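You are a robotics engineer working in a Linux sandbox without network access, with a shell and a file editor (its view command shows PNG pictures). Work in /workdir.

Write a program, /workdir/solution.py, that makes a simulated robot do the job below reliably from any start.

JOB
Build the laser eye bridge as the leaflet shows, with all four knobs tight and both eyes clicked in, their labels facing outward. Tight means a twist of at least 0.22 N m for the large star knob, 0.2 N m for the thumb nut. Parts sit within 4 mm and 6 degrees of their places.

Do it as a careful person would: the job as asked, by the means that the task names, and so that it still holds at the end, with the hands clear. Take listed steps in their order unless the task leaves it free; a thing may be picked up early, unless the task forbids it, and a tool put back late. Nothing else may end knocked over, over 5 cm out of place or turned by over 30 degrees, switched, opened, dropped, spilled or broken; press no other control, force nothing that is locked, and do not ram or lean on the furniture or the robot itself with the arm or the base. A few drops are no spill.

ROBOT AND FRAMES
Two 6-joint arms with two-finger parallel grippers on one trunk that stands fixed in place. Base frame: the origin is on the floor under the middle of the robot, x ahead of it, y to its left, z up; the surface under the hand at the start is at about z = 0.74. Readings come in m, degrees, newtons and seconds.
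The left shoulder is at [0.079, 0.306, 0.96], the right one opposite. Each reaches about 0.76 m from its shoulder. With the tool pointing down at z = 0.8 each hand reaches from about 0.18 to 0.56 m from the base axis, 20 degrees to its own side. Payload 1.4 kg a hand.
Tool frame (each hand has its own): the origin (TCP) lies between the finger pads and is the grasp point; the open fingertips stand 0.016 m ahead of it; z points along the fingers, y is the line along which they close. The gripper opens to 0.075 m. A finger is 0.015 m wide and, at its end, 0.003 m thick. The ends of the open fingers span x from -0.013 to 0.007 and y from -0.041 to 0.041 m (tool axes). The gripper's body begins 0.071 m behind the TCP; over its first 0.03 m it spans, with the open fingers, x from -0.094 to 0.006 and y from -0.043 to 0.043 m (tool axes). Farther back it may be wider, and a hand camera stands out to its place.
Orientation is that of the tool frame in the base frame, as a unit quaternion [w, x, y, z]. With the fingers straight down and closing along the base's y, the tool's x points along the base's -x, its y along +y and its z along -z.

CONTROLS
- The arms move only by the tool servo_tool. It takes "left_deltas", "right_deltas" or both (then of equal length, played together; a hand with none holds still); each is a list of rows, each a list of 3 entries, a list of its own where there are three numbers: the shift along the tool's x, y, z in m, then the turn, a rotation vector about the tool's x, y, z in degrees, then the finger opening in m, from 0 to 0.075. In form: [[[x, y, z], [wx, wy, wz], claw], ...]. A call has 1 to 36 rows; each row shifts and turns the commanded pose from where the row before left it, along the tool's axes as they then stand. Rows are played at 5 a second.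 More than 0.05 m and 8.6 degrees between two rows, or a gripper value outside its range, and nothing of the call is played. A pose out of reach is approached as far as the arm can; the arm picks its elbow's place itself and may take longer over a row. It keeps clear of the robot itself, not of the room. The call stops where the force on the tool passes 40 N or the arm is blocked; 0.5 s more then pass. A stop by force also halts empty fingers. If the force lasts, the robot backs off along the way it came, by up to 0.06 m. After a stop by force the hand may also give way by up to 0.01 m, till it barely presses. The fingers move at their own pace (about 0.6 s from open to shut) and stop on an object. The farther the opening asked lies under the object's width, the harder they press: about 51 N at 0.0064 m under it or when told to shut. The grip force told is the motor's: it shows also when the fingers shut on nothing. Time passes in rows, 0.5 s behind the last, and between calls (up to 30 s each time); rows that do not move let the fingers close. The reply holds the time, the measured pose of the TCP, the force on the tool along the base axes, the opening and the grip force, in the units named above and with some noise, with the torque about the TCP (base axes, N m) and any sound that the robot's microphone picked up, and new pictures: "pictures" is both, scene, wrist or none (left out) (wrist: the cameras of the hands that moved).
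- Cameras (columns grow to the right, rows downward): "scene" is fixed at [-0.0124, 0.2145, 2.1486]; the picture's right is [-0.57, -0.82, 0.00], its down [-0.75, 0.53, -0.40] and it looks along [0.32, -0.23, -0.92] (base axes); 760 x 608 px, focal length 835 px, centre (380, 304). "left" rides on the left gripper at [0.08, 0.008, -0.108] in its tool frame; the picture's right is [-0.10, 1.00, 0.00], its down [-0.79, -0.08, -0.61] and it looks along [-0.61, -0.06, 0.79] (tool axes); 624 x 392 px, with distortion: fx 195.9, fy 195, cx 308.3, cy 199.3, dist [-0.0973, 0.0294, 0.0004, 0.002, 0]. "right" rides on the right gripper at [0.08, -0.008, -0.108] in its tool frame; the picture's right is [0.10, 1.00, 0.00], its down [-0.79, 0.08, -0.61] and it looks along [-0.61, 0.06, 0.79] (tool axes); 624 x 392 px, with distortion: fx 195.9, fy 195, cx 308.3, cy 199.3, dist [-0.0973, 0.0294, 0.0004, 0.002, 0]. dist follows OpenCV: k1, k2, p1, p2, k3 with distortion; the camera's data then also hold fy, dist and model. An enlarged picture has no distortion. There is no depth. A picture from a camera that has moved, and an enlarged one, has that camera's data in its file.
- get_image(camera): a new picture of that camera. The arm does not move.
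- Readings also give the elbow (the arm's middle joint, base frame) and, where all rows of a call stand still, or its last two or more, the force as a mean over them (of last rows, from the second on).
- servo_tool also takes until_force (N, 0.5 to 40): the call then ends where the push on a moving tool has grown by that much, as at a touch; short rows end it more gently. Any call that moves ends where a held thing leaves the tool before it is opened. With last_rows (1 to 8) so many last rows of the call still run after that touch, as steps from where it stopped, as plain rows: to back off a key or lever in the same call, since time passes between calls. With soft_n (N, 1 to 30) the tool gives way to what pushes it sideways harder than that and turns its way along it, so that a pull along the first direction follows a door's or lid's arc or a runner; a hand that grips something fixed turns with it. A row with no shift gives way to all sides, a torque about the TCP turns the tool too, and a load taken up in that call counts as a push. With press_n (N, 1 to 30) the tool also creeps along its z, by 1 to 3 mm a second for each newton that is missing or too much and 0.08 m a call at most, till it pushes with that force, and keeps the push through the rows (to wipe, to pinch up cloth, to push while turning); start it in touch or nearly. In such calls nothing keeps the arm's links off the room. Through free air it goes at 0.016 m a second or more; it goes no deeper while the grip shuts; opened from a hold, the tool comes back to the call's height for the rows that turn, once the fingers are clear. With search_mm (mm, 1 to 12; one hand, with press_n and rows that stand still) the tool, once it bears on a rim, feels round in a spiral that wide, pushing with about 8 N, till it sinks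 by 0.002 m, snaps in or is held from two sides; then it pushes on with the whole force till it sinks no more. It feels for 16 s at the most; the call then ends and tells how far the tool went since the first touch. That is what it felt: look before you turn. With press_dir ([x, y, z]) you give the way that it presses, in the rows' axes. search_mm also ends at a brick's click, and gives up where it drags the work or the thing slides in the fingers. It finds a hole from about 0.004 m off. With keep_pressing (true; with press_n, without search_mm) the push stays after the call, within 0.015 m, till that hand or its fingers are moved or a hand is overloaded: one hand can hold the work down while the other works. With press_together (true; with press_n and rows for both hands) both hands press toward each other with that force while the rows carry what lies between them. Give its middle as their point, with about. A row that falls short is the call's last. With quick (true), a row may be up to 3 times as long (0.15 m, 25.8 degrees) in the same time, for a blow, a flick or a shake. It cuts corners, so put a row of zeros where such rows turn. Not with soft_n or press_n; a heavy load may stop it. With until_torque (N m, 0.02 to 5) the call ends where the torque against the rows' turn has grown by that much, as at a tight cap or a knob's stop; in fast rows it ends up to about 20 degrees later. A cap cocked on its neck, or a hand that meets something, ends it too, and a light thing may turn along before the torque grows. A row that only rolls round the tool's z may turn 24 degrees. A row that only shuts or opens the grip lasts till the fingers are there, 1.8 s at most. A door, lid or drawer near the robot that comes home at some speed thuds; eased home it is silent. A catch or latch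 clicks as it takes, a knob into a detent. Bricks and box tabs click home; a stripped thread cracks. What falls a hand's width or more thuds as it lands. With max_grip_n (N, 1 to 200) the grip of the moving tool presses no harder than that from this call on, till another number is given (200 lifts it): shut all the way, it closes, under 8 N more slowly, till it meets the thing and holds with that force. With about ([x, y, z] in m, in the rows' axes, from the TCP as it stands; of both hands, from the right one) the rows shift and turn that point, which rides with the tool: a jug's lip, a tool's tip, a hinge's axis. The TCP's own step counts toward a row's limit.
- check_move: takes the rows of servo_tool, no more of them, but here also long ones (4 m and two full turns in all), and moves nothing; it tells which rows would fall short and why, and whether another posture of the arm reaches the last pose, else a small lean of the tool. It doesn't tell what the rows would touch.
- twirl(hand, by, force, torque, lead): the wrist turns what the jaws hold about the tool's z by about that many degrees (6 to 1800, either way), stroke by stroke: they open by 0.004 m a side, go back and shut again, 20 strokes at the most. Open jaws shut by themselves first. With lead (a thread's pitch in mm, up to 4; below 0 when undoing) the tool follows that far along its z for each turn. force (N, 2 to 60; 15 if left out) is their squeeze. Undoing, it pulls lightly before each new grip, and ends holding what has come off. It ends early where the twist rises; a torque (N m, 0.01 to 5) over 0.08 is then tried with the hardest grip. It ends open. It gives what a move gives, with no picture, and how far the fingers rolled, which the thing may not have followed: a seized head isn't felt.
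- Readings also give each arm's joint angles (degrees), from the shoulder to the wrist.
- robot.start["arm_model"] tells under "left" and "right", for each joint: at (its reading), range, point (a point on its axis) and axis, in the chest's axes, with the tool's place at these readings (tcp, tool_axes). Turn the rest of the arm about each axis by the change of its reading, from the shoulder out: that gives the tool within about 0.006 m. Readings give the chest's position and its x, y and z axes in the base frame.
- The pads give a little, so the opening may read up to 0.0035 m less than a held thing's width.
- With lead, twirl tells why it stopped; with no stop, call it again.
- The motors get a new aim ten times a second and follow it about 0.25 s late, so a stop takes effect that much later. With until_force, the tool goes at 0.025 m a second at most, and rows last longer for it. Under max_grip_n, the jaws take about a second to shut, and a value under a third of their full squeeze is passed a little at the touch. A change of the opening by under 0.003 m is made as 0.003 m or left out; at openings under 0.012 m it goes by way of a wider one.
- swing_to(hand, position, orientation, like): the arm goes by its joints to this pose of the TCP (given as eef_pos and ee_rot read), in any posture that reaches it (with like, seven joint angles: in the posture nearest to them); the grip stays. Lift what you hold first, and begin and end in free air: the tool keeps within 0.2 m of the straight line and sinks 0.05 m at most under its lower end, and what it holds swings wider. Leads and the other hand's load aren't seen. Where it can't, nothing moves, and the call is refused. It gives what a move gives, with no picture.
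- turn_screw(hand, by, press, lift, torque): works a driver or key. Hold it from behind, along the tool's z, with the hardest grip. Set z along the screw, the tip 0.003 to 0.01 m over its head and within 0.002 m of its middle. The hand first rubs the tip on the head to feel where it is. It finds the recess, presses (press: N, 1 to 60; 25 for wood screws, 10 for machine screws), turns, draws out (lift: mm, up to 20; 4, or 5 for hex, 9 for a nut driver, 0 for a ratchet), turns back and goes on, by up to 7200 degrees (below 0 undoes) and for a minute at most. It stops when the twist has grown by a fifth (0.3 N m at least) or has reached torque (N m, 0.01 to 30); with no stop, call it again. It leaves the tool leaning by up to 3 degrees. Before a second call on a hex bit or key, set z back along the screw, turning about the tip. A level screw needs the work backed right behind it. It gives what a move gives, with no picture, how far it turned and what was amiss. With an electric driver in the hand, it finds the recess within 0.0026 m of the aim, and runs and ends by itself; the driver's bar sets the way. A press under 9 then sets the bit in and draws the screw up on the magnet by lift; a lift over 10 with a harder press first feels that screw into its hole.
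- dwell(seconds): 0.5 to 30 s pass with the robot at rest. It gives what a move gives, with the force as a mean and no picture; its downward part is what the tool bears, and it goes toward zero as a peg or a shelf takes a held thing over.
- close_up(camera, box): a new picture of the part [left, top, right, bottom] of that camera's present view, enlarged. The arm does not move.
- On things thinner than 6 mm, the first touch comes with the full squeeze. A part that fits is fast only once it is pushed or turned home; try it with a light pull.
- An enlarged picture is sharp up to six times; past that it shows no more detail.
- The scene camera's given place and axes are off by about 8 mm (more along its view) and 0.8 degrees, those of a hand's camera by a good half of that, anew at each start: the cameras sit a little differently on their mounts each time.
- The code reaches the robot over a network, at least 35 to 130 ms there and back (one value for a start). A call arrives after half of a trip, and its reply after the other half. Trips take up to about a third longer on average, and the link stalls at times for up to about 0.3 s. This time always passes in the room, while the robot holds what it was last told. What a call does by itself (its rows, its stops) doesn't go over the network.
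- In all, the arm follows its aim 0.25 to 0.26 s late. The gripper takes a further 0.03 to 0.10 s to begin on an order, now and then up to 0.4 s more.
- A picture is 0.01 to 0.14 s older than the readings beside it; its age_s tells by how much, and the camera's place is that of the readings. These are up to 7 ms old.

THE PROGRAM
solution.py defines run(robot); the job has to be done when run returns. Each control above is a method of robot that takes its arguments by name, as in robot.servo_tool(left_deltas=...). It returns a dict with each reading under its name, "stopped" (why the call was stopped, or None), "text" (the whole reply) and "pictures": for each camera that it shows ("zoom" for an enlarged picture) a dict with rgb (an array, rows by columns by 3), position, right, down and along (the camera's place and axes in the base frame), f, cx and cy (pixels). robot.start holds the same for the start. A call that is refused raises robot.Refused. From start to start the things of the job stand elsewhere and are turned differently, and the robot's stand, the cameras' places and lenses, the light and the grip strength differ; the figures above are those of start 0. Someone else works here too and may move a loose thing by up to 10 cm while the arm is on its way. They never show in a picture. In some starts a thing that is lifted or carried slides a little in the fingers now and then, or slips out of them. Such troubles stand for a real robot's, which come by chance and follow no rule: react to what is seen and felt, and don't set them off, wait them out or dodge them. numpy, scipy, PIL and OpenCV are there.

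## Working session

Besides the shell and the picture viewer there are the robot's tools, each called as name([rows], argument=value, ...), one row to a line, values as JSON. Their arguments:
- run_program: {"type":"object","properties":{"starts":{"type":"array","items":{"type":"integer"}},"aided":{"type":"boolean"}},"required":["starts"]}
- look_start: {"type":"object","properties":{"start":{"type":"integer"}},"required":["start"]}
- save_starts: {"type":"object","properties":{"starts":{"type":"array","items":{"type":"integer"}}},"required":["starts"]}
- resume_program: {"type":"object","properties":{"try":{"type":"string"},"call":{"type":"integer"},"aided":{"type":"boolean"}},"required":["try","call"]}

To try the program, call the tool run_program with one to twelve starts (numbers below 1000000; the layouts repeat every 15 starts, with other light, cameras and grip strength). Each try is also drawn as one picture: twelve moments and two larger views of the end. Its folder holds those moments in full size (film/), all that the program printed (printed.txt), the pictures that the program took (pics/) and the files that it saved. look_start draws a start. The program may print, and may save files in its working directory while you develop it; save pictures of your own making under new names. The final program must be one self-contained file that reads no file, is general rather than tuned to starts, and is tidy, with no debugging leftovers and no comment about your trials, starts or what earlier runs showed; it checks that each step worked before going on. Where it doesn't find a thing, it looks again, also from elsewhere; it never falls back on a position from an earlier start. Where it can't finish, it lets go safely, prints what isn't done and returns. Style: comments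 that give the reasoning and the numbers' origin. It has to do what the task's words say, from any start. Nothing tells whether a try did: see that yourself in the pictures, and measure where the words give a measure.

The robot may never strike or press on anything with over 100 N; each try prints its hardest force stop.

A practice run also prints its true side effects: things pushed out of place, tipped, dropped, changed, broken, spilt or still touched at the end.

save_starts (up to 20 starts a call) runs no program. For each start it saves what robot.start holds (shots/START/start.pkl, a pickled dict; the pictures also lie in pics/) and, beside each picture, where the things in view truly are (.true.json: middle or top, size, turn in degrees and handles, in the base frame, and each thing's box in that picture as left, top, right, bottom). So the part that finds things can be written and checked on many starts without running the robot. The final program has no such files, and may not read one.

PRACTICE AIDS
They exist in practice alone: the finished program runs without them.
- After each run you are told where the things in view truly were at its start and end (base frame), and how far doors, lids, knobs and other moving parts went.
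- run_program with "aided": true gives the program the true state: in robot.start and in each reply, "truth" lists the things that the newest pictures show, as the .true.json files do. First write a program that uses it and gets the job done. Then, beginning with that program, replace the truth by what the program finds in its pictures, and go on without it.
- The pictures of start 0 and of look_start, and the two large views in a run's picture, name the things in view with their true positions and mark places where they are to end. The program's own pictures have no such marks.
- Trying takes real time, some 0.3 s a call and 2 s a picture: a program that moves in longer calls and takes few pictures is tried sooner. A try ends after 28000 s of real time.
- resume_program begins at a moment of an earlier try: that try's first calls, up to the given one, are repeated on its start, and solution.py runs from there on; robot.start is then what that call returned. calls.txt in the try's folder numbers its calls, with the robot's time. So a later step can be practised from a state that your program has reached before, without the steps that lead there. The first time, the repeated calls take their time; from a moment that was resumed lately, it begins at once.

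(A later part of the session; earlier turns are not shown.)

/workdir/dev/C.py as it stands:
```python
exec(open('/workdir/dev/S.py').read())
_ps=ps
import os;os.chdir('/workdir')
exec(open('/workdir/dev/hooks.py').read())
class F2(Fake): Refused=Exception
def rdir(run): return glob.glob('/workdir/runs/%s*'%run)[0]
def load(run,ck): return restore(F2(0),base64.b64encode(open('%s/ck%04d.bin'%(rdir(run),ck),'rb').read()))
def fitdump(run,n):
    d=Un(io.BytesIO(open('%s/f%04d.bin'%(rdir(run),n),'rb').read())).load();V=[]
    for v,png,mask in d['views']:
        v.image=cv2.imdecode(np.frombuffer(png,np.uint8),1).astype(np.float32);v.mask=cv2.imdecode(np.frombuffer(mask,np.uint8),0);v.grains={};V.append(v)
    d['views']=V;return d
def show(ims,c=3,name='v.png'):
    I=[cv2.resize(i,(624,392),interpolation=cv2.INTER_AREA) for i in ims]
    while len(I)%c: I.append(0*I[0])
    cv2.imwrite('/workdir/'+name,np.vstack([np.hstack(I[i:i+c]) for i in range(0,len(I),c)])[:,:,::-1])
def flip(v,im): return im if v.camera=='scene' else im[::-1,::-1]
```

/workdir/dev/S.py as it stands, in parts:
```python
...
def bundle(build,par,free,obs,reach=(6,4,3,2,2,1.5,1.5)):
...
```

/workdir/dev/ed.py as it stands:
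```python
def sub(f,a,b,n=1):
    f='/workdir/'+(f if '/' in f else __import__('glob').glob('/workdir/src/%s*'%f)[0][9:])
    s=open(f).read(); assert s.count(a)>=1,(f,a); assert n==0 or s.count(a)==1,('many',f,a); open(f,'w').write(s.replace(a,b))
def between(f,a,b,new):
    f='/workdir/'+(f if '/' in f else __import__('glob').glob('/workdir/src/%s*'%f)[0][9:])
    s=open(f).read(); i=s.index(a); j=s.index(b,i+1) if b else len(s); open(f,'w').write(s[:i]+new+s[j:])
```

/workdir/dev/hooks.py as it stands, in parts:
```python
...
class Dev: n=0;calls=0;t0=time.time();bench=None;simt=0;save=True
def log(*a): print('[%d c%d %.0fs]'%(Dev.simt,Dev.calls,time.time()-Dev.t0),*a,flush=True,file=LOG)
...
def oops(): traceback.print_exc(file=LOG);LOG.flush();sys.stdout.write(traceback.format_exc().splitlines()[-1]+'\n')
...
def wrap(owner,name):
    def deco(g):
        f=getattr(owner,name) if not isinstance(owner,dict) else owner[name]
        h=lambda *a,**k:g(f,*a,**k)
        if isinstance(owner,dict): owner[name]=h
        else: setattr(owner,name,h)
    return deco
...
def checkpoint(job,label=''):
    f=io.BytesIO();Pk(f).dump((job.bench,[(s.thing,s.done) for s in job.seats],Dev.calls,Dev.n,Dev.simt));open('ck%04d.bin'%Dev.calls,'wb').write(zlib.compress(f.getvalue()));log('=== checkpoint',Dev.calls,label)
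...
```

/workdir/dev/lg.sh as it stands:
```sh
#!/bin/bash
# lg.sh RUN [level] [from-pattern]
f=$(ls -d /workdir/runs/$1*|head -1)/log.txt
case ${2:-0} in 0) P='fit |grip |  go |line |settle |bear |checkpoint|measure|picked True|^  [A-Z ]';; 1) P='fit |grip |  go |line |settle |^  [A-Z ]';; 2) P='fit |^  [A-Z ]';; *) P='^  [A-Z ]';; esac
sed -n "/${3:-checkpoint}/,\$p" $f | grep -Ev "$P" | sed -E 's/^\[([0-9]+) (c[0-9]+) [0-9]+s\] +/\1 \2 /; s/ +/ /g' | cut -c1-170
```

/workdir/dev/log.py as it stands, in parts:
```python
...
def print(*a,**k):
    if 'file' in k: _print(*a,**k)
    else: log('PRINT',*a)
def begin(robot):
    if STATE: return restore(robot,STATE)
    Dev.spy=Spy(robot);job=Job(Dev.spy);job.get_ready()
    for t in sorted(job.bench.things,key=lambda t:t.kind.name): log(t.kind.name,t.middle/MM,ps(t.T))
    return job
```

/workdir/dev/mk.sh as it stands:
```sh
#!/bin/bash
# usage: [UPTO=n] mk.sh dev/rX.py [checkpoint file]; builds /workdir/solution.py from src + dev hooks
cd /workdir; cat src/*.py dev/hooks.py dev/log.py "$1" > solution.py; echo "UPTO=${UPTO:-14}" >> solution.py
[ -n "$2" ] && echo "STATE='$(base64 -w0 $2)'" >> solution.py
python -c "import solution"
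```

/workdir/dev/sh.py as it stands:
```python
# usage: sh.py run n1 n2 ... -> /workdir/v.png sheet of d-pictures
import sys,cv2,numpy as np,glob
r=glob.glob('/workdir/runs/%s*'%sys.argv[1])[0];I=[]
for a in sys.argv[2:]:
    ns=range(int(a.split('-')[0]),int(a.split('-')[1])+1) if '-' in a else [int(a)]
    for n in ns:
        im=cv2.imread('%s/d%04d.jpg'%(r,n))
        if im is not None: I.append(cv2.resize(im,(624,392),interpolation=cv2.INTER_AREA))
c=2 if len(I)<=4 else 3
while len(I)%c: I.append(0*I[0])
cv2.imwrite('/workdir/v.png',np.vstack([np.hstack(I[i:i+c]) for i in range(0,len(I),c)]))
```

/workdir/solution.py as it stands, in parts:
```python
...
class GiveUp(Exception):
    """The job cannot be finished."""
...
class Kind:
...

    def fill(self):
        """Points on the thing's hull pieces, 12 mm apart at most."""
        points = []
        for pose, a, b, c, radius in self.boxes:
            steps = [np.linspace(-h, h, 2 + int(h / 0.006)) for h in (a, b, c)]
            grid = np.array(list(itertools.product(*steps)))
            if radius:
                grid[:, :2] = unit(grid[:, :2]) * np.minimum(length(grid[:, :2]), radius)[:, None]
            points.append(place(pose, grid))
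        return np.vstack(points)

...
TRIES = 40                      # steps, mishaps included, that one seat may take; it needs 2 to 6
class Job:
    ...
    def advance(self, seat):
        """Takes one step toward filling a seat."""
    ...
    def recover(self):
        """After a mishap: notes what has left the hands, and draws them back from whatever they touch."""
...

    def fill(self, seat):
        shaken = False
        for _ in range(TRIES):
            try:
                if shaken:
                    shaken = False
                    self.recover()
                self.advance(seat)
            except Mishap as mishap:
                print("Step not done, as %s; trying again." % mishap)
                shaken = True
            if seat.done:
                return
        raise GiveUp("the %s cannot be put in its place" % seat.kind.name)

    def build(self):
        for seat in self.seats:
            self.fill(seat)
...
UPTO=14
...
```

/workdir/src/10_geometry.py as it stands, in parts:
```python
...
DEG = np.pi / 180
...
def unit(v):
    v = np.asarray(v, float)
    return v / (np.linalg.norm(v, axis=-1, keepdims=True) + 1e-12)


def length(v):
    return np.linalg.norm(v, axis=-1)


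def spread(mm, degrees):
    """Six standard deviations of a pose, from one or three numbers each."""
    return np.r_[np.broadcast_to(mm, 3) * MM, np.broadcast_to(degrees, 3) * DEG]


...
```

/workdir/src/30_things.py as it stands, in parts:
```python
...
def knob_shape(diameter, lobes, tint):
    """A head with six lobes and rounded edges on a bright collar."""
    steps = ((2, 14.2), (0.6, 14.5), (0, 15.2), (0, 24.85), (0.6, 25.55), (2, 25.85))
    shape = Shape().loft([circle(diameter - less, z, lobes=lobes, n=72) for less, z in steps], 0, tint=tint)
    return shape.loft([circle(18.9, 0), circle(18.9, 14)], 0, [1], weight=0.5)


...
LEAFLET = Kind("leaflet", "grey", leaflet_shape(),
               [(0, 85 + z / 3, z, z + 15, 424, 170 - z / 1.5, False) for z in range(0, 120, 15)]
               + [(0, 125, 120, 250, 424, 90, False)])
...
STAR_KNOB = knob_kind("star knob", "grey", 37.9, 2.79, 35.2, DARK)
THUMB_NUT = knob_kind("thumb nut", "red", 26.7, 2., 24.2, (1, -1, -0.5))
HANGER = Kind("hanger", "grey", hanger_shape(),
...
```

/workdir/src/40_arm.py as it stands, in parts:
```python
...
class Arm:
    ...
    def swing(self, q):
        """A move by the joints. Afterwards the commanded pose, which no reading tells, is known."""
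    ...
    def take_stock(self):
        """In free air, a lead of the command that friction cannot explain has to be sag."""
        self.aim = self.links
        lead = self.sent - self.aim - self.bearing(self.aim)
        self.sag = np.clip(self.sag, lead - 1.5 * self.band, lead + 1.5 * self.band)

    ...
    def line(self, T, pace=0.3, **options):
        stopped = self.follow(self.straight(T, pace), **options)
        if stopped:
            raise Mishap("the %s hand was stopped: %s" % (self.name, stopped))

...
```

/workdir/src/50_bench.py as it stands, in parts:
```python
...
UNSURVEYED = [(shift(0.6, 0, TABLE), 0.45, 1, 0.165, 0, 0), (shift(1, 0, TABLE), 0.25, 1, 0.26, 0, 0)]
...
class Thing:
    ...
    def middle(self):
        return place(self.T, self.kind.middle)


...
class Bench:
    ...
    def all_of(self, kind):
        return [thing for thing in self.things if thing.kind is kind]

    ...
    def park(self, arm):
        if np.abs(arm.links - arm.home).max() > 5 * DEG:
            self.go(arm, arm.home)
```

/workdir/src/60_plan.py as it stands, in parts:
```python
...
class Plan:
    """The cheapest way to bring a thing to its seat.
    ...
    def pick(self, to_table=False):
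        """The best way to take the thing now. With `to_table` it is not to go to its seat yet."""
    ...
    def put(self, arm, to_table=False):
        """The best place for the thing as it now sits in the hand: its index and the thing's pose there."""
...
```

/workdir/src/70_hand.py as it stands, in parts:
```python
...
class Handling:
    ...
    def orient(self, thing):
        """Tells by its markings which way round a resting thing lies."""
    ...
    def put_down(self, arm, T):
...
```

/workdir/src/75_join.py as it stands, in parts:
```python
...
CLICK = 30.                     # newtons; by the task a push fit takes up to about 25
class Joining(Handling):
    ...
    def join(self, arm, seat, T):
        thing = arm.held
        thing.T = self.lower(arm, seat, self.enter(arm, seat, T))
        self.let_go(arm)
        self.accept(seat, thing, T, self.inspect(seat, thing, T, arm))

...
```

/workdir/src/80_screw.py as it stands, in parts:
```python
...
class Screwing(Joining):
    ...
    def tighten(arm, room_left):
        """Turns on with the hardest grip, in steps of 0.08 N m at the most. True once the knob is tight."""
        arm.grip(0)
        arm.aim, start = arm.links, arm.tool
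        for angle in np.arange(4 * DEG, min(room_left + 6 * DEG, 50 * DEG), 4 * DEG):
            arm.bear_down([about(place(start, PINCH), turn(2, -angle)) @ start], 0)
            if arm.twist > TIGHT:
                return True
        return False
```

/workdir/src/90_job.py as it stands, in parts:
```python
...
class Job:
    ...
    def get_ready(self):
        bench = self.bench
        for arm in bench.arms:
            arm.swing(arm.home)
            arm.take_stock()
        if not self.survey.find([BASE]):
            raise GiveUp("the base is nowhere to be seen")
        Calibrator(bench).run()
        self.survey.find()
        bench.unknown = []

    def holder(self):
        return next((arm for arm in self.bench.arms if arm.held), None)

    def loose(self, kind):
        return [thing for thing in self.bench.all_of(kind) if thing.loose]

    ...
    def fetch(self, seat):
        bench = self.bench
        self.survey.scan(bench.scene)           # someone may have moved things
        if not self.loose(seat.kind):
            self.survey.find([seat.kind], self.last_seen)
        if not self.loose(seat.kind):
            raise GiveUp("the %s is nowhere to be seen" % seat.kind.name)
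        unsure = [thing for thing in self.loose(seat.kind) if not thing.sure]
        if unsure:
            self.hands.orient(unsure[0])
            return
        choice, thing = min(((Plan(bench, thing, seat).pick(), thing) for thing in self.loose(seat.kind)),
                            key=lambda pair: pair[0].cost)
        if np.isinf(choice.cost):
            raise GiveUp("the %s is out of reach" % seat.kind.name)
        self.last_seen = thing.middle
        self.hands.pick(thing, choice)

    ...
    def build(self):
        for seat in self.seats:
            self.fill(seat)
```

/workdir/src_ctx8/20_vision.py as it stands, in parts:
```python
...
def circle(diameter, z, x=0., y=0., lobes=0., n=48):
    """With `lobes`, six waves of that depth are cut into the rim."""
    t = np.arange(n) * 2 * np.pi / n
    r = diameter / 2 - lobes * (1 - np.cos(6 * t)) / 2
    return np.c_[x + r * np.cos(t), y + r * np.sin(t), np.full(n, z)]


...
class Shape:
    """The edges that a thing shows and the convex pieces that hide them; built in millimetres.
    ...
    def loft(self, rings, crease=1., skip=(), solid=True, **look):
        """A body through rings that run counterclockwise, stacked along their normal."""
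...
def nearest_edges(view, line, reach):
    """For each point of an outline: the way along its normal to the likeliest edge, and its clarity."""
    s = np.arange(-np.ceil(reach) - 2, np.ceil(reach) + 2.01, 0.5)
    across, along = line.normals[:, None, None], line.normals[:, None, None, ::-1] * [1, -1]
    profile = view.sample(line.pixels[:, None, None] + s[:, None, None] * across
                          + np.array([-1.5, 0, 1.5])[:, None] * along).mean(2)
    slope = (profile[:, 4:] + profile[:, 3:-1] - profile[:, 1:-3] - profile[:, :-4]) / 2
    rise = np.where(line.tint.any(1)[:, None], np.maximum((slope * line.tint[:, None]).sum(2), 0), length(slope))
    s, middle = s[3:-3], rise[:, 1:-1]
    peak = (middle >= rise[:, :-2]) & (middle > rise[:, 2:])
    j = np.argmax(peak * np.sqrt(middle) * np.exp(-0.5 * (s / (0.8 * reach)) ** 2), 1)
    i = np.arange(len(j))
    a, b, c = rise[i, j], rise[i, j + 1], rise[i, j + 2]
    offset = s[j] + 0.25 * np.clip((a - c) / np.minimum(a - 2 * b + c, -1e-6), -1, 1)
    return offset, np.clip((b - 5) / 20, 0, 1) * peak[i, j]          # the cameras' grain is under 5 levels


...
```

```bash
cd /workdir && cat >> dev/log.py <<'EOF'
@wrap(Arm,'take')
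def _(f,self,reply,*a):
    f(self,reply,*a)
    extra=[k for k in reply if not k.startswith(('left','right','chest')) and k not in('time_s','stopped','text','pictures','truth')]
    if extra: log('  EXTRA',{k:str(reply[k])[:150] for k in extra})
EOF
cat > dev/r14.py <<'EOF'
def run(robot):
    job=begin(robot);Dev.v=2
    for a in job.bench.arms: a.swing(a.q);a.sag[:]=0;a.take_stock()
    log(a.reply['text'])
    try: job.build()
    except Exception: oops()
    checkpoint(job,'end')
EOF
dev/mk.sh dev/r14.py runs/029_start2/ck1265.bin
```

```text
(no output)
```

resume_program(try="029_start2", call=1265, aided=true)

```text
start 2: the program ran to its end; ended at 2289 s after 341 calls; force stops 0; side effects: bridge nut is still touched; picture: runs/032_start2/film.png
truly, at the start (base frame, m): cross bar middle [0.675, -0.198, 0.754], turned 86.0 degrees; bridge post middle [0.63, 0.32, 0.823], turned -90.0 degrees; height spacer middle [0.357, 0.082, 0.749], turned -174.0 degrees; sensor hanger middle [0.536, -0.247, 0.769], turned -32.0 degrees; bridge post middle [0.63, 0.26, 0.823], turned -90.0 degrees; height spacer middle [0.604, 0.416, 0.749], turned 30.0 degrees; sensor hanger middle [0.564, -0.13, 0.769], turned 123.0 degrees; reflector strip middle [0.389, -0.473, 0.748], turned 136.0 degrees; large star knob middle [0.486, 0.276, 0.753], turned -149.0 degrees; thumb nut middle [0.432, 0.082, 0.753], turned 0.0 degrees; laser eye middle [0.237, -0.171, 0.748], turned 25.0 degrees; large star knob middle [0.535, 0.358, 0.753], turned -169.0 degrees; thumb nut middle [0.562, 0.231, 0.753], turned 74.0 degrees; laser eye middle [0.356, -0.147, 0.748], turned 157.0 degrees
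truly, at the end (base frame, m): cross bar middle [0.505, 0.0, 0.893], turned 90.0 degrees; bridge post middle [0.505, -0.125, 0.827], turned -90.0 degrees; sensor hanger middle [0.495, -0.046, 0.87], turned -90.0 degrees; bridge post middle [0.505, 0.125, 0.827], turned -90.0 degrees; height spacer middle [0.505, 0.125, 0.87], turned 0.0 degrees; sensor hanger middle [0.494, 0.046, 0.88], turned -91.0 degrees; reflector strip middle [0.483, 0.0, 0.756], turned -90.0 degrees; large star knob middle [0.505, 0.125, 0.909], turned -98.0 degrees; thumb nut middle [0.432, 0.082, 0.753], turned 0.0 degrees; laser eye middle [0.237, -0.171, 0.748], turned 25.0 degrees; large star knob middle [0.505, -0.125, 0.908], turned 110.0 degrees; thumb nut middle [0.498, -0.046, 0.932], turned 70.0 degrees; laser eye middle [0.356, -0.147, 0.748], turned 157.0 degrees; leaflet middle [0.839, 0.109, 0.873], turned -86.0 degrees
<run_path>.GiveUp: the thumb nut cannot be put in its place
```

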